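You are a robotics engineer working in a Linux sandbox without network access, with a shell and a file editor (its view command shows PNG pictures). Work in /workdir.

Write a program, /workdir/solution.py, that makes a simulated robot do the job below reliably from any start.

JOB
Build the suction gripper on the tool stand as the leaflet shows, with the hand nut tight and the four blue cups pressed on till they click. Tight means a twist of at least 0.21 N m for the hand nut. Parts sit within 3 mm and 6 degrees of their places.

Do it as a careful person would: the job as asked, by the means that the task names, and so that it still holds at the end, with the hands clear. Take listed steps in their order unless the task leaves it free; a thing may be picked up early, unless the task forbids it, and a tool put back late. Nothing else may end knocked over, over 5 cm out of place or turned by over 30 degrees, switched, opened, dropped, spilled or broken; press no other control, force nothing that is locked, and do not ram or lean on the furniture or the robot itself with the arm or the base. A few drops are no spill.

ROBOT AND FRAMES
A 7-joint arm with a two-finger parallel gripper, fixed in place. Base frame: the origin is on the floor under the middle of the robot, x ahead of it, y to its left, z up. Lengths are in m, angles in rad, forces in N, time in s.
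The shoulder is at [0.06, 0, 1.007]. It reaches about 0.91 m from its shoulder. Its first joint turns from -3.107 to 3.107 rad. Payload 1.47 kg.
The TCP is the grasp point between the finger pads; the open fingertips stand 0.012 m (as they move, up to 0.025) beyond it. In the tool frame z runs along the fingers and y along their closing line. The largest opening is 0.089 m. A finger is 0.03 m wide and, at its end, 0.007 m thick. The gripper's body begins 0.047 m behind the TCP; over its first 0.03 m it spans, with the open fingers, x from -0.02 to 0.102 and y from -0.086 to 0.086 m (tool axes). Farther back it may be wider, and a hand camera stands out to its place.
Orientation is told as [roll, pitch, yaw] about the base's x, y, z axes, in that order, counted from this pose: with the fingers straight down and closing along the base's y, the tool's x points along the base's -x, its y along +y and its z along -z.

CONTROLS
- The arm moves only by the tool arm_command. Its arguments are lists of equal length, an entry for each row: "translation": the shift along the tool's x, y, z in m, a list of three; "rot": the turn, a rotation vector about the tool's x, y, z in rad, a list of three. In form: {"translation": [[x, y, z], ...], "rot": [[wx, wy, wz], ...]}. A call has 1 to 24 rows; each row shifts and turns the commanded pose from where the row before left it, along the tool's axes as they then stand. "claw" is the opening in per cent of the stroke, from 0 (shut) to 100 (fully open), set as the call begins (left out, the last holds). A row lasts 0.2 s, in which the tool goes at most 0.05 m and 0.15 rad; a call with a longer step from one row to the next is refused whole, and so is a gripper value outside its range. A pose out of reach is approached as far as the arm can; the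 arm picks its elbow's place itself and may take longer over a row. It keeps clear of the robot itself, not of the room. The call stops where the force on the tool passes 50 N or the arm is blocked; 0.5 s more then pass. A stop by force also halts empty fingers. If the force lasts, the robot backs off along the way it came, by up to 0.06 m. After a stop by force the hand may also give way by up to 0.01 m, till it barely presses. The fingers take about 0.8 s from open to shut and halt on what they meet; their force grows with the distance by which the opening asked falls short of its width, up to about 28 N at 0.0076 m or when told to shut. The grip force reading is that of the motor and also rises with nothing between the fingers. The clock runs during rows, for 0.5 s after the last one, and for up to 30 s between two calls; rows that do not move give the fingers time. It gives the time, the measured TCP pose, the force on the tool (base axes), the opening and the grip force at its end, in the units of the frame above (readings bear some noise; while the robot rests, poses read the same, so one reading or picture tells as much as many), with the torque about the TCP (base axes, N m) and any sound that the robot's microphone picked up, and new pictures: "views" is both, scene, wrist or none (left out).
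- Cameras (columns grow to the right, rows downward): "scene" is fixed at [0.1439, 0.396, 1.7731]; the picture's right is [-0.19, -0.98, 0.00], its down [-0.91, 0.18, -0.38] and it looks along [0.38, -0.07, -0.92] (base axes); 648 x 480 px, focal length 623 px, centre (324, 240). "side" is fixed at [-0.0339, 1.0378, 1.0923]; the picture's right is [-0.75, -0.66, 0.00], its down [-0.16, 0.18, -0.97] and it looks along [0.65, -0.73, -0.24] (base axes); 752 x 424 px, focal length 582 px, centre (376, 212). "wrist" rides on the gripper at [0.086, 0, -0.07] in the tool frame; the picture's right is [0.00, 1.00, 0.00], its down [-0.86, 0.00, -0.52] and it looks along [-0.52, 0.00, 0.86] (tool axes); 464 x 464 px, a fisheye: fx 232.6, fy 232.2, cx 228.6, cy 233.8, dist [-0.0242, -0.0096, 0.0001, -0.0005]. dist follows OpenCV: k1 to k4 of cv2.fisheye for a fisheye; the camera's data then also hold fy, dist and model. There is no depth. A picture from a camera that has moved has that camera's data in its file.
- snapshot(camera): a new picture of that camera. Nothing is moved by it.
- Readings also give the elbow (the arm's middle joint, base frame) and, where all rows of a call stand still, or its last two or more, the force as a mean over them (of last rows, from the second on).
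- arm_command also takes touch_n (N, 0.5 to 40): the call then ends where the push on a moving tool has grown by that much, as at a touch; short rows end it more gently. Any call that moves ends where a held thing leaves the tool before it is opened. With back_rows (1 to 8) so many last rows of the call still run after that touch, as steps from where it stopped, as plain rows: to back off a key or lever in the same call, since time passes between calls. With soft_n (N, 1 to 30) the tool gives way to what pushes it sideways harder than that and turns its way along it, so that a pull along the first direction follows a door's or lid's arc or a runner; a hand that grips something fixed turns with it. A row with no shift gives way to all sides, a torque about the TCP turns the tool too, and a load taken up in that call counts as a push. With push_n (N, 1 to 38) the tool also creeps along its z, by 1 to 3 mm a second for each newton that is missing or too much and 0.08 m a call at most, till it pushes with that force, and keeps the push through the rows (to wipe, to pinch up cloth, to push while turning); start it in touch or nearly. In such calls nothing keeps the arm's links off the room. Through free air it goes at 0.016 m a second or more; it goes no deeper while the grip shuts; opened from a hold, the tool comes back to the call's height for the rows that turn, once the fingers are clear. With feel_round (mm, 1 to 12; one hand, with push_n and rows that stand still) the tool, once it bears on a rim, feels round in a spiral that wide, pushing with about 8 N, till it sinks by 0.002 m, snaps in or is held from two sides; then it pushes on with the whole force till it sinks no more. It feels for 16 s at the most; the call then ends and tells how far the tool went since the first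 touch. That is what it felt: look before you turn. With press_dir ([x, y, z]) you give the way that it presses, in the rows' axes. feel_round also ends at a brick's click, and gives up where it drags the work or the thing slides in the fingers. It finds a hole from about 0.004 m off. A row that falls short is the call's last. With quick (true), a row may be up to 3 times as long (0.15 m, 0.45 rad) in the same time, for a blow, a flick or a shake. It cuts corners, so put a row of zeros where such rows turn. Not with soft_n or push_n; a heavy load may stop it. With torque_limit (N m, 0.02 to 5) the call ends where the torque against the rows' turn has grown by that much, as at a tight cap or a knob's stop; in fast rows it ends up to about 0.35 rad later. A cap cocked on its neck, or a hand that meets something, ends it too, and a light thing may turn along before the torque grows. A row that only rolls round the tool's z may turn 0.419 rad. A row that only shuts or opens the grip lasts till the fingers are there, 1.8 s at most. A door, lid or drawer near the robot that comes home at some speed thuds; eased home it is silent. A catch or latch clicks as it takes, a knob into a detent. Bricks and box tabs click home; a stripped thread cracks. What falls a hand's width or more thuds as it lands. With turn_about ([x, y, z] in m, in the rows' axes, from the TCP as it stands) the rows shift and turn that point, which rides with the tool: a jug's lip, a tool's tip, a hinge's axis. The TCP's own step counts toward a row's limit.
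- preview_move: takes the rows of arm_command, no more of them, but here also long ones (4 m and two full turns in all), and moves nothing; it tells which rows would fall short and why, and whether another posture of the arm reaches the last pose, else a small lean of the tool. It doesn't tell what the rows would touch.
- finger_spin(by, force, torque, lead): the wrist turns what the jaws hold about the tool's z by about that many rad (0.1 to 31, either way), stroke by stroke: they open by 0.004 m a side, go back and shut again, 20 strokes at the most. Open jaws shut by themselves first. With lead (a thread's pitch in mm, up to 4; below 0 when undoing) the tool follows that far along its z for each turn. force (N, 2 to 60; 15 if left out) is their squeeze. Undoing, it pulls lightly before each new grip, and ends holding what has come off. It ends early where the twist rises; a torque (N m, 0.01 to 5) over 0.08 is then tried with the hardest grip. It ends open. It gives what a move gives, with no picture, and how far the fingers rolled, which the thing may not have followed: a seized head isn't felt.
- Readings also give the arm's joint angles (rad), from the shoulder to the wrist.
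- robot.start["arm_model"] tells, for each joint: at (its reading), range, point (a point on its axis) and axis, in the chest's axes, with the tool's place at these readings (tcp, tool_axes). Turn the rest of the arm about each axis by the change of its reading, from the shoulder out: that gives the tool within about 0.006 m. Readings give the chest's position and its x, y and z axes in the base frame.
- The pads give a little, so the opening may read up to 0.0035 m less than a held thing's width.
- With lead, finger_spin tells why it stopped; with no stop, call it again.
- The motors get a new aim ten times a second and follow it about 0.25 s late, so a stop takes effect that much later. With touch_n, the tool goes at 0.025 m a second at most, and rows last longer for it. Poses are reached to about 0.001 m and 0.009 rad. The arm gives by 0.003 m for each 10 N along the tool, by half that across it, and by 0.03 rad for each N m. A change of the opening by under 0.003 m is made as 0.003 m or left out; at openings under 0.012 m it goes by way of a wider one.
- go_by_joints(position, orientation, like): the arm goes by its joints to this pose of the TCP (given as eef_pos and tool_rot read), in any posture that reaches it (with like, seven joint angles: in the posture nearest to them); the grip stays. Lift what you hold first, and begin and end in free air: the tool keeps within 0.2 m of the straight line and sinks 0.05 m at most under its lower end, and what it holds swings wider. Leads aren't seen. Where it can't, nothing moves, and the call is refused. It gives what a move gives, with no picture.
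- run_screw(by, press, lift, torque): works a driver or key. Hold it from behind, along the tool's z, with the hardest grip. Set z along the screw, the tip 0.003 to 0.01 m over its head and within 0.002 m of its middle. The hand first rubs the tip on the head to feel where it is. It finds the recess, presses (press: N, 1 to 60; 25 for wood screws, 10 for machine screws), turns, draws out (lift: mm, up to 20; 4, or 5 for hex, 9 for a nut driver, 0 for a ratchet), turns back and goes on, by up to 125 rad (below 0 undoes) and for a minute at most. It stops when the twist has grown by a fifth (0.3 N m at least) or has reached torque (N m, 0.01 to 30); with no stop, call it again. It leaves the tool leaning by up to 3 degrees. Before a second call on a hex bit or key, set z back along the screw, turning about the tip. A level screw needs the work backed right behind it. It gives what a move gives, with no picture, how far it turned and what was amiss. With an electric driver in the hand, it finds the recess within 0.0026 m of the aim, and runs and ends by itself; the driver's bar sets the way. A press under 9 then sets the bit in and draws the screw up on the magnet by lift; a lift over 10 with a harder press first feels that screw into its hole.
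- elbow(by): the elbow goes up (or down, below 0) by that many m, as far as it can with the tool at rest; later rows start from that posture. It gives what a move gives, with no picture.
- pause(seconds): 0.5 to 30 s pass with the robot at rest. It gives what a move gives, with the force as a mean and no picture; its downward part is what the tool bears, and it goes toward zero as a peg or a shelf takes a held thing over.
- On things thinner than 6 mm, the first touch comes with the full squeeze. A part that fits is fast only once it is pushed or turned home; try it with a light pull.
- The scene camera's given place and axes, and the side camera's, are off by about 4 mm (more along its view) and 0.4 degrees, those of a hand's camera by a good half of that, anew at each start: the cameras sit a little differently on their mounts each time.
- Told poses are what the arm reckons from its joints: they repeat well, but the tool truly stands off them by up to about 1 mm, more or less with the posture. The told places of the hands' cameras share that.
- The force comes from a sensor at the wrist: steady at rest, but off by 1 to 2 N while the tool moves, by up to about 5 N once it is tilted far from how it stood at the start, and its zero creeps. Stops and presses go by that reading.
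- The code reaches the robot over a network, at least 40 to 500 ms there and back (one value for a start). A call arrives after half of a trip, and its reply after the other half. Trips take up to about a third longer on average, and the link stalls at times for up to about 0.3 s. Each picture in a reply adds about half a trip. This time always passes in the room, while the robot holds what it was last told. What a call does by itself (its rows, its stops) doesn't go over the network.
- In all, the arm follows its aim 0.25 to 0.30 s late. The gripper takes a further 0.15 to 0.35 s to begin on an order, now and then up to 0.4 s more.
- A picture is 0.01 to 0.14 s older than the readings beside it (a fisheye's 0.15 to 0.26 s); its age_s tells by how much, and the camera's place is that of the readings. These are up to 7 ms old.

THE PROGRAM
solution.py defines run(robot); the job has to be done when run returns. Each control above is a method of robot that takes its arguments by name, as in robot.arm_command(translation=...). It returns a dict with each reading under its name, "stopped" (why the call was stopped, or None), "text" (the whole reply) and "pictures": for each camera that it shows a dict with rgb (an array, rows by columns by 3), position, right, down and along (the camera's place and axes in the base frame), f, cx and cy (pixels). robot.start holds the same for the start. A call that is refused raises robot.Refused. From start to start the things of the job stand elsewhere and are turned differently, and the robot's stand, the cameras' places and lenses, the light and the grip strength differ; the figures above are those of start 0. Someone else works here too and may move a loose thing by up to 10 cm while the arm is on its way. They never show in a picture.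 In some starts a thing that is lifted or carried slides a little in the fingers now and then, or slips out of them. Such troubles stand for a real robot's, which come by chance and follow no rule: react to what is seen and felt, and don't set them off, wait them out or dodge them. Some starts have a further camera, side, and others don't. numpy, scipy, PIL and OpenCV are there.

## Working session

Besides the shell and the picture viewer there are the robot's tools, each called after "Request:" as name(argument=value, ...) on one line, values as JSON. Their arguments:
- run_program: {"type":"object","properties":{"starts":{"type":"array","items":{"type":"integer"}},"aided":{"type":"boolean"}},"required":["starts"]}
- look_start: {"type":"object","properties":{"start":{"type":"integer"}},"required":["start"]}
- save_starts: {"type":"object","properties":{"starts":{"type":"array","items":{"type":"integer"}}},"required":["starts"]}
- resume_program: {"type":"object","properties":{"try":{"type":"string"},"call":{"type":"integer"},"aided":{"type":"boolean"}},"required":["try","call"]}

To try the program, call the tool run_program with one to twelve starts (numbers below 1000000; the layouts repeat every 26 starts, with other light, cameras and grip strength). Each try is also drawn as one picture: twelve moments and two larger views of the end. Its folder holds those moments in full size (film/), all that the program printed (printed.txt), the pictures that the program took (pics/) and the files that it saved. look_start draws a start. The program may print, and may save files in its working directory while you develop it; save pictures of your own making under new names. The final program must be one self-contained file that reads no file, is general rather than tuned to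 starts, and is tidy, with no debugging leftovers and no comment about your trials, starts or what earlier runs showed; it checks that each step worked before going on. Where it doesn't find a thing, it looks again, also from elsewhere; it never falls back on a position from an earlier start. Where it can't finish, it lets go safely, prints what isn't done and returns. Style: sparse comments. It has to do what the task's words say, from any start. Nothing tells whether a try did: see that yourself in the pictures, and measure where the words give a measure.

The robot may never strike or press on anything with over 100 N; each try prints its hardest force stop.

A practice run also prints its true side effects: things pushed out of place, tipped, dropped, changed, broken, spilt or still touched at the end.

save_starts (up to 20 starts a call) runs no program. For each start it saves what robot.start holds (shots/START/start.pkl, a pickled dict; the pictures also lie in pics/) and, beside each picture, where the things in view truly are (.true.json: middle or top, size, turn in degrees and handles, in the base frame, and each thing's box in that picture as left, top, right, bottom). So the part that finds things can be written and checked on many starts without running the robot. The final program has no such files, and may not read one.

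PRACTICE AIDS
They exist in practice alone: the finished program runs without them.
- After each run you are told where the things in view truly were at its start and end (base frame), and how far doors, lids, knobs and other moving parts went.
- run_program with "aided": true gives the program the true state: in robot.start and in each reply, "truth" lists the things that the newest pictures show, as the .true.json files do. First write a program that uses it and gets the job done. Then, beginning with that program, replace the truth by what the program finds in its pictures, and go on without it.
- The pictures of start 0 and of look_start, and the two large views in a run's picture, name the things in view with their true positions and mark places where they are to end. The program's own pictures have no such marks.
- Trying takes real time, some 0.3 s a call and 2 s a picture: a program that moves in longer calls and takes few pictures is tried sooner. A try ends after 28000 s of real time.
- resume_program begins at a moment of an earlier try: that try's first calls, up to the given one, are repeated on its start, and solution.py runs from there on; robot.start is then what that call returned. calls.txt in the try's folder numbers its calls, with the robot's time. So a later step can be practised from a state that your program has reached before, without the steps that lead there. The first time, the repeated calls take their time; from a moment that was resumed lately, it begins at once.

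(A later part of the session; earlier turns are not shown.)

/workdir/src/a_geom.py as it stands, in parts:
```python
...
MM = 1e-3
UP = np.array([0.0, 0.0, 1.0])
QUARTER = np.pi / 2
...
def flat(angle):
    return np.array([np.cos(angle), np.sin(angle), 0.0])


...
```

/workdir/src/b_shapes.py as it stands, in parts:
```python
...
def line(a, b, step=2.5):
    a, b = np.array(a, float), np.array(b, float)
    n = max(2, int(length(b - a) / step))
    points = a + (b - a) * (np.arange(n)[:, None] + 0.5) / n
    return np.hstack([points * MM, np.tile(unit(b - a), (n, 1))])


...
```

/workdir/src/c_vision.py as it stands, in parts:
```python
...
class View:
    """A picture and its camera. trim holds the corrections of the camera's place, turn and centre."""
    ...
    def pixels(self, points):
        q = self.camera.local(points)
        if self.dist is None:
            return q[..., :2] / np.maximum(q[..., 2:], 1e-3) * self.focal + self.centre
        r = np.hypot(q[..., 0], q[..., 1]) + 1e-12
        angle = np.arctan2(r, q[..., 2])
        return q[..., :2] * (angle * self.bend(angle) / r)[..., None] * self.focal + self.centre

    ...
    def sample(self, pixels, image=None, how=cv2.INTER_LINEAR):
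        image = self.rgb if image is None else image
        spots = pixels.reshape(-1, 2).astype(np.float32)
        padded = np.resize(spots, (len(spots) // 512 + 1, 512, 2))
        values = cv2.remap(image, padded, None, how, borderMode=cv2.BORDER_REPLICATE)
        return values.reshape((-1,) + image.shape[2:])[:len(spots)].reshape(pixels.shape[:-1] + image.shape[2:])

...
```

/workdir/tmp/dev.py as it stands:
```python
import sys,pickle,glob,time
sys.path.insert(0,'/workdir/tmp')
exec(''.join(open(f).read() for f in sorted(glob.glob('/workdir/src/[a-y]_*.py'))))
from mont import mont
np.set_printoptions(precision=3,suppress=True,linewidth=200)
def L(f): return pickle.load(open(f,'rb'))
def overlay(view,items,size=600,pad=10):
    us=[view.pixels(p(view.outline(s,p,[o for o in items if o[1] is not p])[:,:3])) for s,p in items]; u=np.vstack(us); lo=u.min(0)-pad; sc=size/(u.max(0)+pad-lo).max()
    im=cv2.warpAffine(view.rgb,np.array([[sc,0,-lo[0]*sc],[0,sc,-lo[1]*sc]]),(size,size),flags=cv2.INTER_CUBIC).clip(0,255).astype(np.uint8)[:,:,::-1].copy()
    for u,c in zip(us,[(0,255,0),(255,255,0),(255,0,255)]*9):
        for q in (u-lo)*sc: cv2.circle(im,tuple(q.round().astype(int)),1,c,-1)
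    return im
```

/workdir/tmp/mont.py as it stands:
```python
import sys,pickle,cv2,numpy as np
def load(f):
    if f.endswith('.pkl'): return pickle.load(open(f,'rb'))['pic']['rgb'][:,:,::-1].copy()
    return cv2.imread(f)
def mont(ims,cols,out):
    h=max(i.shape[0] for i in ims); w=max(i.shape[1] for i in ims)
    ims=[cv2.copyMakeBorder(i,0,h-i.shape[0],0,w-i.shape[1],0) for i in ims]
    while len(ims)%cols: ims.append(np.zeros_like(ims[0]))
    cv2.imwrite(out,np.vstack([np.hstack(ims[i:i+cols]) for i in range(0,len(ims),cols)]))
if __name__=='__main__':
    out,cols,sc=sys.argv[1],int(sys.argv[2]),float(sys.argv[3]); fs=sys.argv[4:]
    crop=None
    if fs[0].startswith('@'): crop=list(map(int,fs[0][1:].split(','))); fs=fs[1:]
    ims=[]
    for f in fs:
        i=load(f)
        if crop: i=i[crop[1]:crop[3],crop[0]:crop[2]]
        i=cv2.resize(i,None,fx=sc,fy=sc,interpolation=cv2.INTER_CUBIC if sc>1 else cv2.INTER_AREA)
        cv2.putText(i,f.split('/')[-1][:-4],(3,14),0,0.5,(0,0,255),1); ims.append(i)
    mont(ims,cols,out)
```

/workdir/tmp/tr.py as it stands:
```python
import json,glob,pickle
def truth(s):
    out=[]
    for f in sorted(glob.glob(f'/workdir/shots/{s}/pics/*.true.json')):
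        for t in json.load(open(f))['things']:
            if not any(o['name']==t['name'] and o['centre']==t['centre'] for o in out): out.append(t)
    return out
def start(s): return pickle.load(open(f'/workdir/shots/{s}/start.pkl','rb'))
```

Request:
run_program(starts=[116,117,118,119,120,121,122,123,124,125,126,127], aided=true)

```text
start 116: the program ran to its end; ended at 41 s after 24 calls; force stops 0; side effects: none; picture: runs/013_start116/film.png
truly, at the start (base frame, m): cross manifold middle [0.389, 0.48, 0.75], turned -1.0 degrees; cross retainer middle [0.69, 0.47, 0.758], turned -90.0 degrees; brass stem middle [0.636, 0.332, 0.769], turned -104.0 degrees; brass stem middle [0.707, 0.298, 0.769], turned 92.0 degrees; brass stem middle [0.591, 0.02, 0.774], turned 95.0 degrees; brass stem middle [0.711, 0.239, 0.769], turned 88.0 degrees; suction cup middle [0.399, 0.346, 0.754], turned 154.0 degrees; suction cup middle [0.705, -0.006, 0.754], turned 14.0 degrees; suction cup middle [0.591, 0.15, 0.759], turned 118.0 degrees; suction cup middle [0.533, 0.34, 0.754], turned 25.0 degrees; hand nut middle [0.558, 0.092, 0.754], turned 111.0 degrees
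truly, at the end (base frame, m): cross manifold middle [0.389, 0.48, 0.75], turned -1.0 degrees; cross retainer middle [0.69, 0.47, 0.758], turned -90.0 degrees; brass stem middle [0.636, 0.332, 0.769], turned -104.0 degrees; brass stem middle [0.707, 0.298, 0.769], turned 92.0 degrees; brass stem middle [0.591, 0.02, 0.774], turned 95.0 degrees; brass stem middle [0.711, 0.239, 0.769], turned 88.0 degrees; suction cup middle [0.399, 0.346, 0.754], turned 154.0 degrees; suction cup middle [0.705, -0.006, 0.754], turned 14.0 degrees; suction cup middle [0.591, 0.15, 0.759], turned 118.0 degrees; suction cup middle [0.533, 0.34, 0.754], turned 25.0 degrees; hand nut middle [0.558, 0.092, 0.754], turned 111.0 degrees

start 117: the program ran to its end; ended at 37 s after 24 calls; force stops 0; side effects: none; picture: runs/013_start117/film.png
truly, at the start (base frame, m): cross manifold middle [0.475, 0.167, 0.75], turned 110.0 degrees; cross retainer middle [0.69, 0.17, 0.758], turned -90.0 degrees; brass stem middle [0.451, 0.043, 0.769], turned 152.0 degrees; brass stem middle [0.588, -0.134, 0.774], turned 153.0 degrees; brass stem middle [0.59, -0.194, 0.774], turned -125.0 degrees; brass stem middle [0.379, -0.141, 0.769], turned -69.0 degrees; suction cup middle [0.718, -0.038, 0.754], turned 104.0 degrees; suction cup middle [0.496, 0.017, 0.754], turned -3.0 degrees; suction cup middle [0.53, -0.398, 0.754], turned -93.0 degrees; suction cup middle [0.542, -0.281, 0.759], turned -5.0 degrees; hand nut middle [0.719, 0.023, 0.749], turned -83.0 degrees
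truly, at the end (base frame, m): cross manifold middle [0.475, 0.167, 0.75], turned 110.0 degrees; cross retainer middle [0.69, 0.17, 0.758], turned -90.0 degrees; brass stem middle [0.451, 0.043, 0.769], turned 152.0 degrees; brass stem middle [0.588, -0.134, 0.774], turned 153.0 degrees; brass stem middle [0.59, -0.194, 0.774], turned -125.0 degrees; brass stem middle [0.379, -0.141, 0.769], turned -69.0 degrees; suction cup middle [0.718, -0.038, 0.754], turned 104.0 degrees; suction cup middle [0.496, 0.017, 0.754], turned -3.0 degrees; suction cup middle [0.53, -0.398, 0.754], turned -93.0 degrees; suction cup middle [0.542, -0.281, 0.759], turned -5.0 degrees; hand nut middle [0.719, 0.023, 0.749], turned -83.0 degrees; leaflet middle [0.907, 0.019, 0.873], turned -90.0 degrees

start 118: the program ran to its end; ended at 38 s after 24 calls; force stops 0; side effects: none; picture: runs/013_start118/film.png
truly, at the start (base frame, m): cross manifold middle [0.514, 0.364, 0.75], turned -99.0 degrees; cross retainer middle [0.74, 0.42, 0.758], turned -90.0 degrees; brass stem middle [0.661, -0.046, 0.774], turned 92.0 degrees; brass stem middle [0.727, 0.189, 0.769], turned 97.0 degrees; brass stem middle [0.786, 0.213, 0.769], turned 68.0 degrees; brass stem middle [0.795, 0.09, 0.769], turned 137.0 degrees; suction cup middle [0.418, 0.202, 0.754], turned 110.0 degrees; suction cup middle [0.473, 0.157, 0.754], turned -27.0 degrees; suction cup middle [0.675, -0.153, 0.754], turned 118.0 degrees; suction cup middle [0.7, 0.252, 0.754], turned 173.0 degrees; hand nut middle [0.52, 0.03, 0.749], turned 133.0 degrees
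truly, at the end (base frame, m): cross manifold middle [0.514, 0.364, 0.75], turned -99.0 degrees; cross retainer middle [0.74, 0.42, 0.758], turned -90.0 degrees; brass stem middle [0.661, -0.046, 0.774], turned 92.0 degrees; brass stem middle [0.727, 0.189, 0.769], turned 97.0 degrees; brass stem middle [0.786, 0.213, 0.769], turned 68.0 degrees; brass stem middle [0.795, 0.09, 0.769], turned 137.0 degrees; suction cup middle [0.418, 0.202, 0.754], turned 110.0 degrees; suction cup middle [0.473, 0.157, 0.754], turned -27.0 degrees; suction cup middle [0.675, -0.153, 0.754], turned 118.0 degrees; suction cup middle [0.7, 0.252, 0.754], turned 173.0 degrees; hand nut middle [0.52, 0.03, 0.749], turned 133.0 degrees

start 119: the program ran to its end; ended at 40 s after 24 calls; force stops 0; side effects: none; picture: runs/013_start119/film.png
truly, at the start (base frame, m): cross manifold middle [0.463, 0.372, 0.75], turned 141.0 degrees; cross retainer middle [0.69, 0.47, 0.758], turned -90.0 degrees; brass stem middle [0.443, -0.012, 0.769], turned -138.0 degrees; brass stem middle [0.664, 0.364, 0.769], turned -106.0 degrees; brass stem middle [0.611, 0.365, 0.769], turned 31.0 degrees; brass stem middle [0.685, 0.167, 0.769], turned 46.0 degrees; suction cup middle [0.745, 0.054, 0.754], turned 101.0 degrees; suction cup middle [0.593, 0.099, 0.759], turned 14.0 degrees; suction cup middle [0.417, 0.224, 0.754], turned -27.0 degrees; suction cup middle [0.447, 0.144, 0.754], turned -20.0 degrees; hand nut middle [0.559, -0.08, 0.749], turned 158.0 degrees
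truly, at the end (base frame, m): cross manifold middle [0.463, 0.372, 0.75], turned 141.0 degrees; cross retainer middle [0.69, 0.47, 0.758], turned -90.0 degrees; brass stem middle [0.443, -0.012, 0.769], turned -138.0 degrees; brass stem middle [0.664, 0.364, 0.769], turned -106.0 degrees; brass stem middle [0.611, 0.365, 0.769], turned 31.0 degrees; brass stem middle [0.685, 0.167, 0.769], turned 46.0 degrees; suction cup middle [0.745, 0.054, 0.754], turned 101.0 degrees; suction cup middle [0.593, 0.099, 0.759], turned 14.0 degrees; suction cup middle [0.417, 0.224, 0.754], turned -27.0 degrees; suction cup middle [0.447, 0.144, 0.754], turned -20.0 degrees; hand nut middle [0.559, -0.08, 0.749], turned 158.0 degrees; leaflet middle [0.919, 0.392, 0.873], turned -92.0 degrees

start 120: the program ran to its end; ended at 44 s after 24 calls; force stops 0; side effects: none; picture: runs/013_start120/film.png
truly, at the start (base frame, m): cross manifold middle [0.463, 0.379, 0.75], turned -16.0 degrees; cross retainer middle [0.69, 0.37, 0.758], turned -90.0 degrees; brass stem middle [0.739, -0.119, 0.769], turned 5.0 degrees; brass stem middle [0.662, 0.238, 0.769], turned -18.0 degrees; brass stem middle [0.66, 0.115, 0.769], turned 145.0 degrees; brass stem middle [0.351, 0.141, 0.769], turned 40.0 degrees; suction cup middle [0.579, 0.334, 0.754], turned -34.0 degrees; suction cup middle [0.72, 0.065, 0.754], turned -23.0 degrees; suction cup middle [0.408, 0.16, 0.754], turned 61.0 degrees; suction cup middle [0.742, 0.125, 0.754], turned -177.0 degrees; hand nut middle [0.537, -0.033, 0.754], turned 177.0 degrees
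truly, at the end (base frame, m): cross manifold middle [0.463, 0.379, 0.75], turned -16.0 degrees; cross retainer middle [0.69, 0.37, 0.758], turned -90.0 degrees; brass stem middle [0.739, -0.119, 0.769], turned 5.0 degrees; brass stem middle [0.662, 0.238, 0.769], turned -18.0 degrees; brass stem middle [0.66, 0.115, 0.769], turned 145.0 degrees; brass stem middle [0.351, 0.141, 0.769], turned 40.0 degrees; suction cup middle [0.579, 0.334, 0.754], turned -34.0 degrees; suction cup middle [0.72, 0.065, 0.754], turned -23.0 degrees; suction cup middle [0.408, 0.16, 0.754], turned 61.0 degrees; suction cup middle [0.742, 0.125, 0.754], turned -177.0 degrees; hand nut middle [0.537, -0.033, 0.754], turned 177.0 degrees; leaflet middle [0.87, 0.239, 0.873], turned -90.0 degrees

start 121: the program ran to its end; ended at 45 s after 24 calls; force stops 0; side effects: none; picture: runs/013_start121/film.png
truly, at the start (base frame, m): cross manifold middle [0.371, 0.421, 0.75], turned 134.0 degrees; cross retainer middle [0.69, 0.37, 0.758], turned -90.0 degrees; brass stem middle [0.74, 0.244, 0.769], turned 168.0 degrees; brass stem middle [0.683, 0.185, 0.769], turned -4.0 degrees; brass stem middle [0.562, 0.048, 0.774], turned 22.0 degrees; brass stem middle [0.726, 0.156, 0.769], turned 7.0 degrees; suction cup middle [0.495, 0.246, 0.754], turned 86.0 degrees; suction cup middle [0.44, 0.146, 0.754], turned -14.0 degrees; suction cup middle [0.759, 0.044, 0.754], turned 76.0 degrees; suction cup middle [0.427, -0.025, 0.754], turned -177.0 degrees; hand nut middle [0.504, 0.342, 0.749], turned 113.0 degrees
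truly, at the end (base frame, m): cross manifold middle [0.371, 0.421, 0.75], turned 134.0 degrees; cross retainer middle [0.69, 0.37, 0.758], turned -90.0 degrees; brass stem middle [0.74, 0.244, 0.769], turned 168.0 degrees; brass stem middle [0.683, 0.185, 0.769], turned -4.0 degrees; brass stem middle [0.562, 0.048, 0.774], turned 22.0 degrees; brass stem middle [0.726, 0.156, 0.769], turned 7.0 degrees; suction cup middle [0.495, 0.246, 0.754], turned 86.0 degrees; suction cup middle [0.44, 0.146, 0.754], turned -14.0 degrees; suction cup middle [0.759, 0.044, 0.754], turned 76.0 degrees; suction cup middle [0.427, -0.025, 0.754], turned -177.0 degrees; hand nut middle [0.504, 0.342, 0.749], turned 113.0 degrees

start 122: the program ran to its end; ended at 39 s after 24 calls; force stops 0; side effects: none; picture: runs/013_start122/film.png
truly, at the start (base frame, m): cross manifold middle [0.408, 0.526, 0.75], turned -132.0 degrees; cross retainer middle [0.69, 0.47, 0.758], turned -90.0 degrees; brass stem middle [0.714, -0.003, 0.769], turned 147.0 degrees; brass stem middle [0.42, 0.223, 0.769], turned 95.0 degrees; brass stem middle [0.681, 0.293, 0.769], turned -159.0 degrees; brass stem middle [0.714, 0.105, 0.769], turned 82.0 degrees; suction cup middle [0.429, 0.357, 0.754], turned -178.0 degrees; suction cup middle [0.543, 0.157, 0.759], turned -178.0 degrees; suction cup middle [0.476, 0.304, 0.754], turned -130.0 degrees; suction cup middle [0.672, -0.094, 0.754], turned 18.0 degrees; hand nut middle [0.608, 0.077, 0.754], turned 60.0 degrees
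truly, at the end (base frame, m): cross manifold middle [0.408, 0.526, 0.75], turned -132.0 degrees; cross retainer middle [0.69, 0.47, 0.758], turned -90.0 degrees; brass stem middle [0.714, -0.003, 0.769], turned 147.0 degrees; brass stem middle [0.42, 0.223, 0.769], turned 95.0 degrees; brass stem middle [0.681, 0.293, 0.769], turned -159.0 degrees; brass stem middle [0.714, 0.105, 0.769], turned 82.0 degrees; suction cup middle [0.429, 0.357, 0.754], turned -178.0 degrees; suction cup middle [0.543, 0.157, 0.759], turned -178.0 degrees; suction cup middle [0.476, 0.304, 0.754], turned -130.0 degrees; suction cup middle [0.672, -0.094, 0.754], turned 18.0 degrees; hand nut middle [0.608, 0.077, 0.754], turned 60.0 degrees

start 123: the program ran to its end; ended at 44 s after 24 calls; force stops 0; side effects: none; picture: runs/013_start123/film.png
truly, at the start (base frame, m): cross manifold middle [0.483, 0.446, 0.75], turned -26.0 degrees; cross retainer middle [0.69, 0.37, 0.758], turned -90.0 degrees; brass stem middle [0.385, 0.084, 0.769], turned -98.0 degrees; brass stem middle [0.716, 0.006, 0.769], turned -118.0 degrees; brass stem middle [0.731, -0.143, 0.769], turned 54.0 degrees; brass stem middle [0.562, 0.144, 0.769], turned -146.0 degrees; suction cup middle [0.725, 0.228, 0.754], turned -60.0 degrees; suction cup middle [0.608, -0.03, 0.759], turned 109.0 degrees; suction cup middle [0.687, 0.168, 0.754], turned -156.0 degrees; suction cup middle [0.456, 0.038, 0.754], turned 108.0 degrees; hand nut middle [0.567, 0.058, 0.754], turned -17.0 degrees
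truly, at the end (base frame, m): cross manifold middle [0.483, 0.446, 0.75], turned -26.0 degrees; cross retainer middle [0.69, 0.37, 0.758], turned -90.0 degrees; brass stem middle [0.385, 0.084, 0.769], turned -98.0 degrees; brass stem middle [0.716, 0.006, 0.769], turned -118.0 degrees; brass stem middle [0.731, -0.143, 0.769], turned 54.0 degrees; brass stem middle [0.562, 0.144, 0.769], turned -146.0 degrees; suction cup middle [0.725, 0.228, 0.754], turned -60.0 degrees; suction cup middle [0.608, -0.03, 0.759], turned 109.0 degrees; suction cup middle [0.687, 0.168, 0.754], turned -156.0 degrees; suction cup middle [0.456, 0.038, 0.754], turned 108.0 degrees; hand nut middle [0.567, 0.058, 0.754], turned -17.0 degrees

start 124: the program ran to its end; ended at 42 s after 24 calls; force stops 0; side effects: none; picture: runs/013_start124/film.png
truly, at the start (base frame, m): cross manifold middle [0.492, 0.525, 0.75], turned -37.0 degrees; cross retainer middle [0.69, 0.52, 0.758], turned -90.0 degrees; brass stem middle [0.49, 0.389, 0.769], turned 116.0 degrees; brass stem middle [0.704, 0.299, 0.769], turned -109.0 degrees; brass stem middle [0.415, 0.333, 0.769], turned 172.0 degrees; brass stem middle [0.723, 0.253, 0.769], turned -83.0 degrees; suction cup middle [0.586, -0.016, 0.754], turned 49.0 degrees; suction cup middle [0.456, 0.267, 0.754], turned -128.0 degrees; suction cup middle [0.607, 0.052, 0.759], turned -36.0 degrees; suction cup middle [0.77, 0.168, 0.754], turned -101.0 degrees; hand nut middle [0.736, 0.394, 0.749], turned 58.0 degrees
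truly, at the end (base frame, m): cross manifold middle [0.492, 0.525, 0.75], turned -37.0 degrees; cross retainer middle [0.69, 0.52, 0.758], turned -90.0 degrees; brass stem middle [0.49, 0.389, 0.769], turned 116.0 degrees; brass stem middle [0.704, 0.299, 0.769], turned -109.0 degrees; brass stem middle [0.415, 0.333, 0.769], turned 172.0 degrees; brass stem middle [0.723, 0.253, 0.769], turned -83.0 degrees; suction cup middle [0.586, -0.016, 0.754], turned 49.0 degrees; suction cup middle [0.456, 0.267, 0.754], turned -128.0 degrees; suction cup middle [0.607, 0.052, 0.759], turned -36.0 degrees; suction cup middle [0.77, 0.168, 0.754], turned -101.0 degrees; hand nut middle [0.736, 0.394, 0.749], turned 58.0 degrees

start 125: the program ran to its end; ended at 37 s after 24 calls; force stops 0; side effects: none; picture: runs/013_start125/film.png
truly, at the start (base frame, m): cross manifold middle [0.466, 0.26, 0.75], turned -3.0 degrees; cross retainer middle [0.69, 0.27, 0.758], turned -90.0 degrees; brass stem middle [0.598, -0.089, 0.774], turned -6.0 degrees; brass stem middle [0.45, -0.153, 0.769], turned 1.0 degrees; brass stem middle [0.472, 0.061, 0.769], turned -51.0 degrees; brass stem middle [0.683, -0.065, 0.769], turned 32.0 degrees; suction cup middle [0.661, 0.045, 0.754], turned -126.0 degrees; suction cup middle [0.514, 0.14, 0.754], turned -50.0 degrees; suction cup middle [0.393, 0.098, 0.754], turned 70.0 degrees; suction cup middle [0.703, -0.252, 0.754], turned -100.0 degrees; hand nut middle [0.702, 0.129, 0.749], turned -109.0 degrees
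truly, at the end (base frame, m): cross manifold middle [0.466, 0.26, 0.75], turned -3.0 degrees; cross retainer middle [0.69, 0.27, 0.758], turned -90.0 degrees; brass stem middle [0.598, -0.089, 0.774], turned -6.0 degrees; brass stem middle [0.45, -0.153, 0.769], turned 1.0 degrees; brass stem middle [0.472, 0.061, 0.769], turned -51.0 degrees; brass stem middle [0.683, -0.065, 0.769], turned 32.0 degrees; suction cup middle [0.661, 0.045, 0.754], turned -126.0 degrees; suction cup middle [0.514, 0.14, 0.754], turned -50.0 degrees; suction cup middle [0.393, 0.098, 0.754], turned 70.0 degrees; suction cup middle [0.703, -0.252, 0.754], turned -100.0 degrees; hand nut middle [0.702, 0.129, 0.749], turned -109.0 degrees; leaflet middle [0.885, 0.162, 0.873], turned -89.0 degrees

start 126: the program ran to its end; ended at 40 s after 24 calls; force stops 0; side effects: none; picture: runs/013_start126/film.png
truly, at the start (base frame, m): cross manifold middle [0.459, 0.298, 0.75], turned 61.0 degrees; cross retainer middle [0.69, 0.27, 0.758], turned -90.0 degrees; brass stem middle [0.458, -0.099, 0.769], turned -6.0 degrees; brass stem middle [0.455, 0.159, 0.769], turned 4.0 degrees; brass stem middle [0.49, 0.115, 0.769], turned -159.0 degrees; brass stem middle [0.483, -0.169, 0.769], turned -86.0 degrees; suction cup middle [0.504, 0.053, 0.754], turned 72.0 degrees; suction cup middle [0.719, -0.12, 0.754], turned -53.0 degrees; suction cup middle [0.7, 0.076, 0.754], turned -3.0 degrees; suction cup middle [0.806, -0.216, 0.754], turned 59.0 degrees; hand nut middle [0.434, 0.095, 0.749], turned -166.0 degrees
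truly, at the end (base frame, m): cross manifold middle [0.459, 0.298, 0.75], turned 61.0 degrees; cross retainer middle [0.69, 0.27, 0.758], turned -90.0 degrees; brass stem middle [0.458, -0.099, 0.769], turned -6.0 degrees; brass stem middle [0.455, 0.159, 0.769], turned 4.0 degrees; brass stem middle [0.49, 0.115, 0.769], turned -159.0 degrees; brass stem middle [0.483, -0.169, 0.769], turned -86.0 degrees; suction cup middle [0.504, 0.053, 0.754], turned 72.0 degrees; suction cup middle [0.719, -0.12, 0.754], turned -53.0 degrees; suction cup middle [0.7, 0.076, 0.754], turned -3.0 degrees; suction cup middle [0.806, -0.216, 0.754], turned 59.0 degrees; hand nut middle [0.434, 0.095, 0.749], turned -166.0 degrees

start 127: the program ran to its end; ended at 44 s after 24 calls; force stops 0; side effects: none; picture: runs/013_start127/film.png
truly, at the start (base frame, m): cross manifold middle [0.474, 0.586, 0.75], turned 174.0 degrees; cross retainer middle [0.69, 0.57, 0.758], turned -90.0 degrees; brass stem middle [0.7, 0.352, 0.769], turned -35.0 degrees; brass stem middle [0.583, 0.248, 0.774], turned 134.0 degrees; brass stem middle [0.496, 0.027, 0.769], turned 27.0 degrees; brass stem middle [0.709, 0.236, 0.769], turned 72.0 degrees; suction cup middle [0.551, 0.447, 0.754], turned -94.0 degrees; suction cup middle [0.414, 0.339, 0.754], turned 8.0 degrees; suction cup middle [0.474, 0.342, 0.754], turned -100.0 degrees; suction cup middle [0.525, 0.079, 0.754], turned 172.0 degrees; hand nut middle [0.769, 0.077, 0.749], turned 56.0 degrees
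truly, at the end (base frame, m): cross manifold middle [0.474, 0.586, 0.75], turned 174.0 degrees; cross retainer middle [0.69, 0.57, 0.758], turned -90.0 degrees; brass stem middle [0.7, 0.352, 0.769], turned -35.0 degrees; brass stem middle [0.583, 0.248, 0.774], turned 134.0 degrees; brass stem middle [0.496, 0.027, 0.769], turned 27.0 degrees; brass stem middle [0.709, 0.236, 0.769], turned 72.0 degrees; suction cup middle [0.551, 0.447, 0.754], turned -94.0 degrees; suction cup middle [0.414, 0.339, 0.754], turned 8.0 degrees; suction cup middle [0.474, 0.342, 0.754], turned -100.0 degrees; suction cup middle [0.525, 0.079, 0.754], turned 172.0 degrees; hand nut middle [0.769, 0.077, 0.749], turned 56.0 degrees; leaflet middle [0.906, 0.469, 0.873], turned -87.0 degrees
```

```bash
cd /workdir; python3 tmp/mont.py tmp/a.png 4 1.0 runs/012_start105/v007.pkl runs/012_start105/v016.pkl runs/012_start105/v022.pkl runs/012_start105/v003.pkl runs/012_start111/v0{11,18,22}.pkl runs/012_start108/v018.pkl; python3 - <<'E'
import sys; sys.path.insert(0,'tmp')
from tr import *
for s in list(range(28)):
    for t in truth(s):
        if 'leaf' in t['name']: print(s,t['centre'],t['size'],t['yaw'],t['tilt'],t['foot_top_z']); break
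E
```

```text
(no output)
```

View /workdir/tmp/a.png

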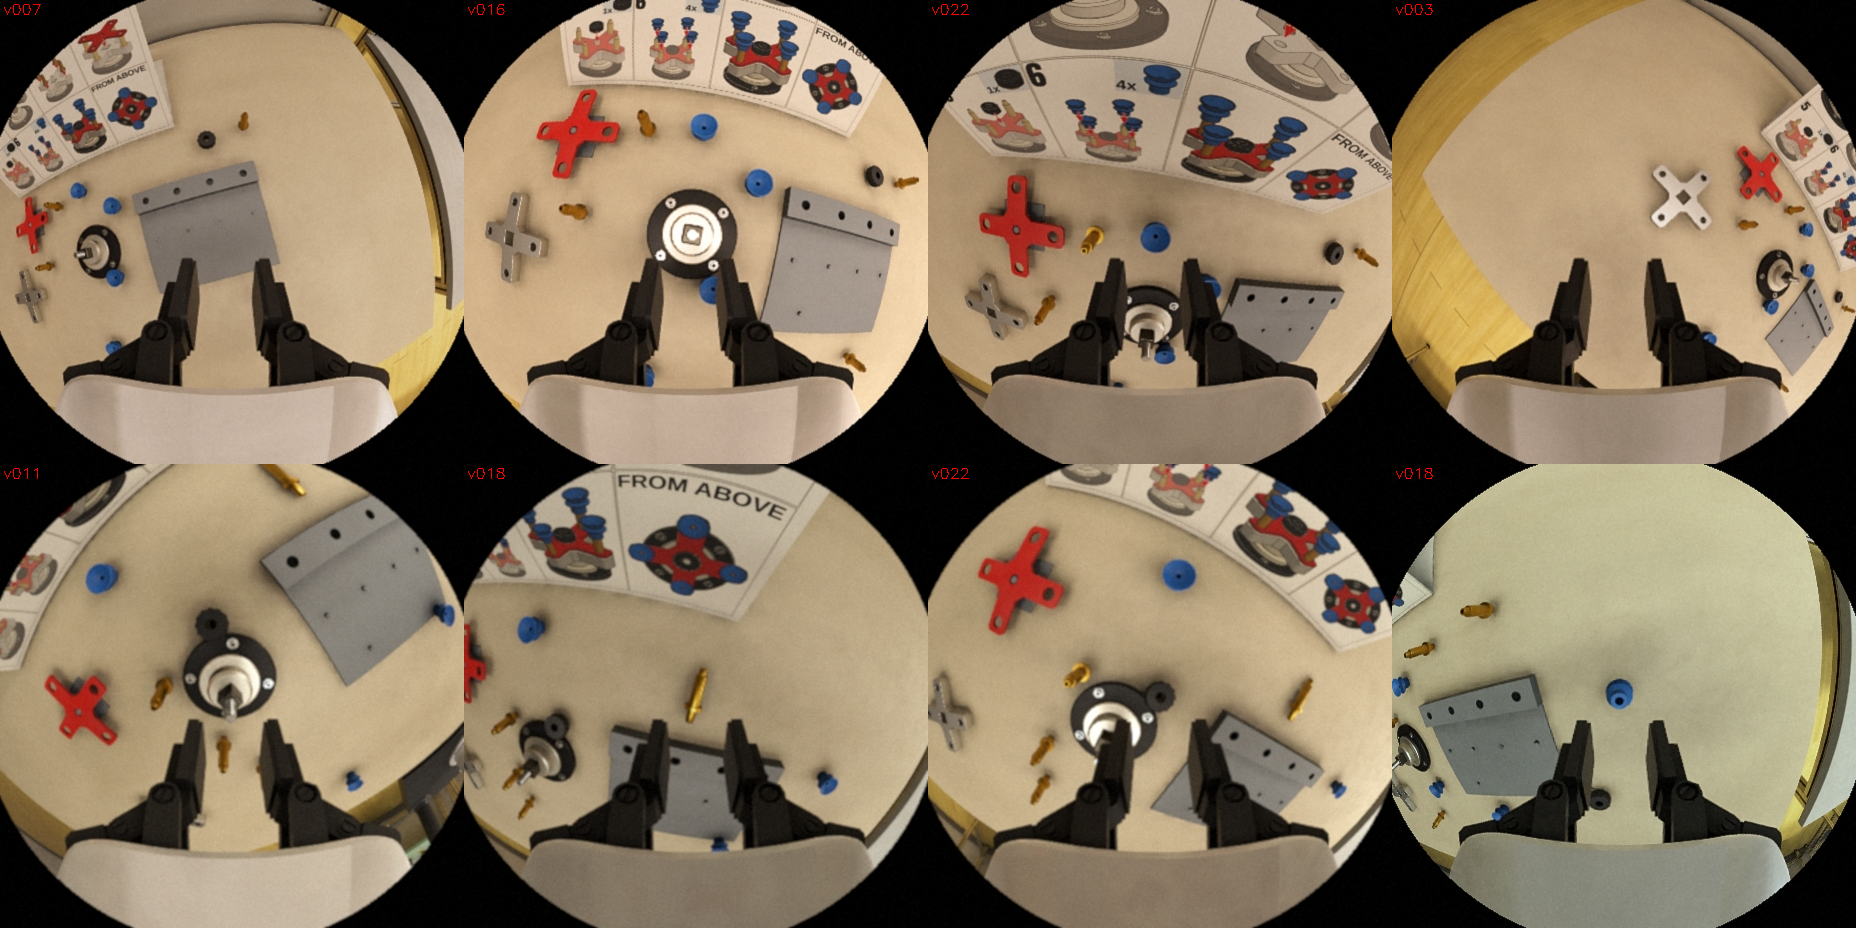

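```bash
cd /workdir; python3 - <<'E'
import sys; sys.path.insert(0,'tmp')
from dev import *
for d in sorted(glob.glob('runs/01[23]_*')):
    ts=L(d+'/things.pkl'); lf=[t for t in ts if 'leaf' in t['name']]; r=[t for t in ts if 'retainer' in t['name']][0]
    print(d[-3:],len(ts),np.array(r['centre'][:2])-[.1,.17],[{k:v for k,v in t.items() if k!='name'} for t in lf][:1])
# rectify
d='runs/012_start105'; lf=[t for t in L(d+'/things.pkl') if 'leaf' in t['name']][0]
ims=[]
for lean in (.45,.52):
  for f in ('v005','v016'):
    v=View(L(f'{d}/{f}.pkl')['pic']); yaw=np.radians(lf['yaw']+90)
    up=flat(yaw)*np.sin(lean)+UP*np.cos(lean); right=-flat(yaw+QUARTER)
    a,b=np.meshgrid(np.arange(-250,250)*MM,np.arange(180,-180,-1)*MM)
    P=np.array(lf['centre'])+a[...,None]*right+b[...,None]*up
    ims.append(v.sample(v.pixels(P)).clip(0,255).astype(np.uint8)[:,:,::-1].copy())
mont(ims,2,'tmp/a.png')
E
```

```text
104 12 [0.59 0.35] [{'centre': [0.904, 0.449, 0.873], 'size': [0.42, 0.193, 0.265], 'yaw': -88.0, 'tilt': 0, 'foot_top_z': [0.74, 1.005]}]
105 12 [0.59 0.1 ] [{'centre': [0.868, 0.112, 0.873], 'size': [0.42, 0.193, 0.265], 'yaw': -91.0, 'tilt': 0, 'foot_top_z': [0.74, 1.005]}]
106 12 [0.64 0.3 ] [{'centre': [0.936, 0.341, 0.873], 'size': [0.42, 0.193, 0.265], 'yaw': -92.0, 'tilt': 0, 'foot_top_z': [0.74, 1.005]}]
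107 12 [0.59 0.1 ] [{'centre': [0.88, 0.03, 0.873], 'size': [0.42, 0.193, 0.265], 'yaw': -91.0, 'tilt': 0, 'foot_top_z': [0.74, 1.005]}]
108 12 [0.59 0.3 ] [{'centre': [0.91, 0.327, 0.873], 'size': [0.42, 0.193, 0.265], 'yaw': -91.0, 'tilt': 0, 'foot_top_z': [0.74, 1.005]}]
109 12 [0.59 0.35] [{'centre': [0.896, 0.375, 0.873], 'size': [0.42, 0.193, 0.265], 'yaw': -84.0, 'tilt': 0, 'foot_top_z': [0.74, 1.005]}]
110 12 [0.59 0.3 ] [{'centre': [0.905, 0.26, 0.873], 'size': [0.42, 0.193, 0.265], 'yaw': -90.0, 'tilt': 0, 'foot_top_z': [0.74, 1.005]}]
111 12 [0.59 0.35] [{'centre': [0.907, 0.357, 0.873], 'size': [0.42, 0.193, 0.265], 'yaw': -91.0, 'tilt': 0, 'foot_top_z': [0.74, 1.005]}]
112 12 [0.59 0.2 ] [{'centre': [0.893, 0.244, 0.873], 'size': [0.42, 0.193, 0.265], 'yaw': -91.0, 'tilt': 0, 'foot_top_z': [0.74, 1.005]}]
113 12 [0.59 0.35] [{'centre': [0.901, 0.412, 0.873], 'size': [0.42, 0.193, 0.265], 'yaw': -96.0, 'tilt': 0, 'foot_top_z': [0.74, 1.005]}]
114 12 [0.59 0.3 ] [{'centre': [0.909, 0.261, 0.873], 'size': [0.42, 0.193, 0.265], 'yaw': -92.0, 'tilt': 0, 'foot_top_z': [0.74, 1.005]}]
115 12 [0.59 0.3 ] [{'centre': [0.905, 0.296, 0.873], 'size': [0.42, 0.193, 0.265], 'yaw': -89.0, 'tilt': 0, 'foot_top_z': [0.74, 1.005]}]
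116 12 [0.59 0.3 ] [{'centre': [0.898, 0.334, 0.873], 'size': [0.42, 0.193, 0.265], 'yaw': -93.0, 'tilt': 0, 'foot_top_z': [0.74, 1.005]}]
117 12 [0.59 0.  ] [{'centre': [0.907, 0.019, 0.873], 'size': [0.42, 0.193, 0.265], 'yaw': -90.0, 'tilt': 0, 'foot_top_z': [0.74, 1.005]}]
118 12 [0.64 0.25] [{'centre': [0.949, 0.191, 0.873], 'size': [0.42, 0.193, 0.265], 'yaw': -84.0, 'tilt': 0, 'foot_top_z': [0.74, 1.005]}]
119 12 [0.59 0.3 ] [{'centre': [0.919, 0.392, 0.873], 'size': [0.42, 0.193, 0.265], 'yaw': -92.0, 'tilt': 0, 'foot_top_z': [0.74, 1.005]}]
120 12 [0.59 0.2 ] [{'centre': [0.87, 0.239, 0.873], 'size': [0.42, 0.193, 0.265], 'yaw': -90.0, 'tilt': 0, 'foot_top_z': [0.74, 1.005]}]
121 12 [0.59 0.2 ] [{'centre': [0.913, 0.146, 0.873], 'size': [0.42, 0.193, 0.265], 'yaw': -88.0, 'tilt': 0, 'foot_top_z': [0.74, 1.005]}]
122 12 [0.59 0.3 ] [{'centre': [0.889, 0.197, 0.873], 'size': [0.42, 0.193, 0.265], 'yaw': -84.0, 'tilt': 0, 'foot_top_z': [0.74, 1.005]}]
123 12 [0.59 0.2 ] [{'centre': [0.915, 0.21, 0.873], 'size': [0.42, 0.193, 0.265], 'yaw': -89.0, 'tilt': 0, 'foot_top_z': [0.74, 1.005]}]
124 12 [0.59 0.35] [{'centre': [0.914, 0.294, 0.873], 'size': [0.42, 0.193, 0.265], 'yaw': -87.0, 'tilt': 0, 'foot_top_z': [0.74, 1.005]}]
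125 12 [0.59 0.1 ] [{'centre': [0.885, 0.162, 0.873], 'size': [0.42, 0.193, 0.265], 'yaw': -89.0, 'tilt': 0, 'foot_top_z': [0.74, 1.005]}]
126 12 [0.59 0.1 ] [{'centre': [0.9, 0.043, 0.873], 'size': [0.42, 0.193, 0.265], 'yaw': -86.0, 'tilt': 0, 'foot_top_z': [0.74, 1.005]}]
127 12 [0.59 0.4 ] [{'centre': [0.906, 0.469, 0.873], 'size': [0.42, 0.193, 0.265], 'yaw': -87.0, 'tilt': 0, 'foot_top_z': [0.74, 1.005]}]
```

View /workdir/tmp/a.png

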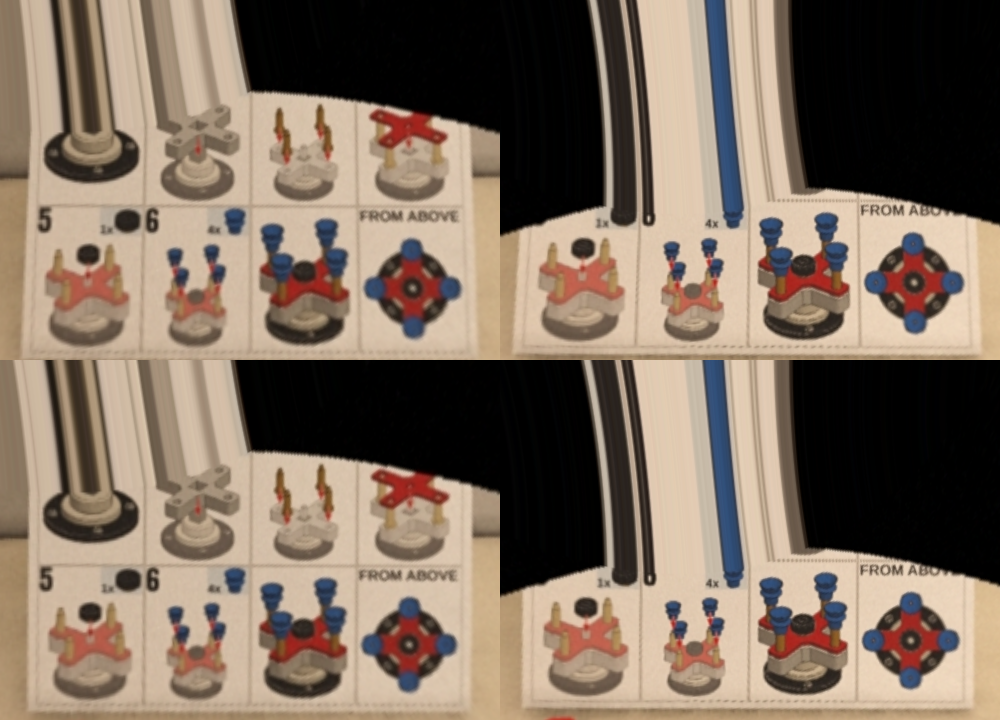

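```bash
cd /workdir; python3 - <<'E'
import sys; sys.path.insert(0,'tmp')
from dev import *
ims=[]
for d,f in (('runs/012_start105','v005'),('runs/012_start105','v016'),('runs/012_start105','v022'),('runs/012_start112','v005')):
    lf=[t for t in L(d+'/things.pkl') if 'leaf' in t['name']][0]; lean=.47
    v=View(L(f'{d}/{f}.pkl')['pic']); yaw=np.radians(lf['yaw']+90)
    up=flat(yaw)*np.sin(lean)+UP*np.cos(lean); right=-flat(yaw+QUARTER)
    a,b=np.meshgrid(np.arange(-230,230,.5)*MM,np.arange(250,-20,-.5)*MM)
    P=np.array([*lf['centre'][:2],.74])-flat(yaw)*.0965+a[...,None]*right+b[...,None]*up
    im=v.sample(v.pixels(P)).clip(0,255).astype(np.uint8)[:,:,::-1].copy()
    for u in range(-200,201,50): cv2.line(im,((u+230)*2,0),((u+230)*2,540),(0,255,0),1); cv2.putText(im,str(u),((u+230)*2+2,535),0,.5,(0,0,255))
    for w in range(0,250,50): cv2.line(im,(0,(250-w)*2),(920,(250-w)*2),(0,255,0),1); cv2.putText(im,str(w),(2,(250-w)*2-2),0,.5,(0,0,255))
    ims.append(im)
mont(ims,2,'tmp/a.png')
ims=[]
for d,f,z in (('runs/012_start105','v007',.745),('runs/012_start105','v016',.745),('runs/012_start105','v007',.76),('runs/012_start105','v016',.76)):
    v=View(L(f'{d}/{f}.pkl')['pic'])
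    a,b=np.meshgrid(np.arange(-70,-340,-.5)*MM,np.arange(100,-130,-.5)*MM)
    P=np.stack([.59+b,.1+a,a*0+z],-1)
    im=v.sample(v.pixels(P)).clip(0,255).astype(np.uint8)[:,:,::-1].copy()
    for u in range(-100,-340,-50): cv2.line(im,((-70-u)*2,0),((-70-u)*2,540),(0,255,0),1); cv2.putText(im,str(u),((-70-u)*2+2,455),0,.5,(0,0,255))
    for w in range(-100,100,50): cv2.line(im,(0,(100-w)*2),(920,(100-w)*2),(0,255,0),1); cv2.putText(im,str(w),(2,(100-w)*2-2),0,.5,(0,0,255))
    ims.append(im)
mont(ims,2,'tmp/b.png')
E
```

```text
(no output)
```

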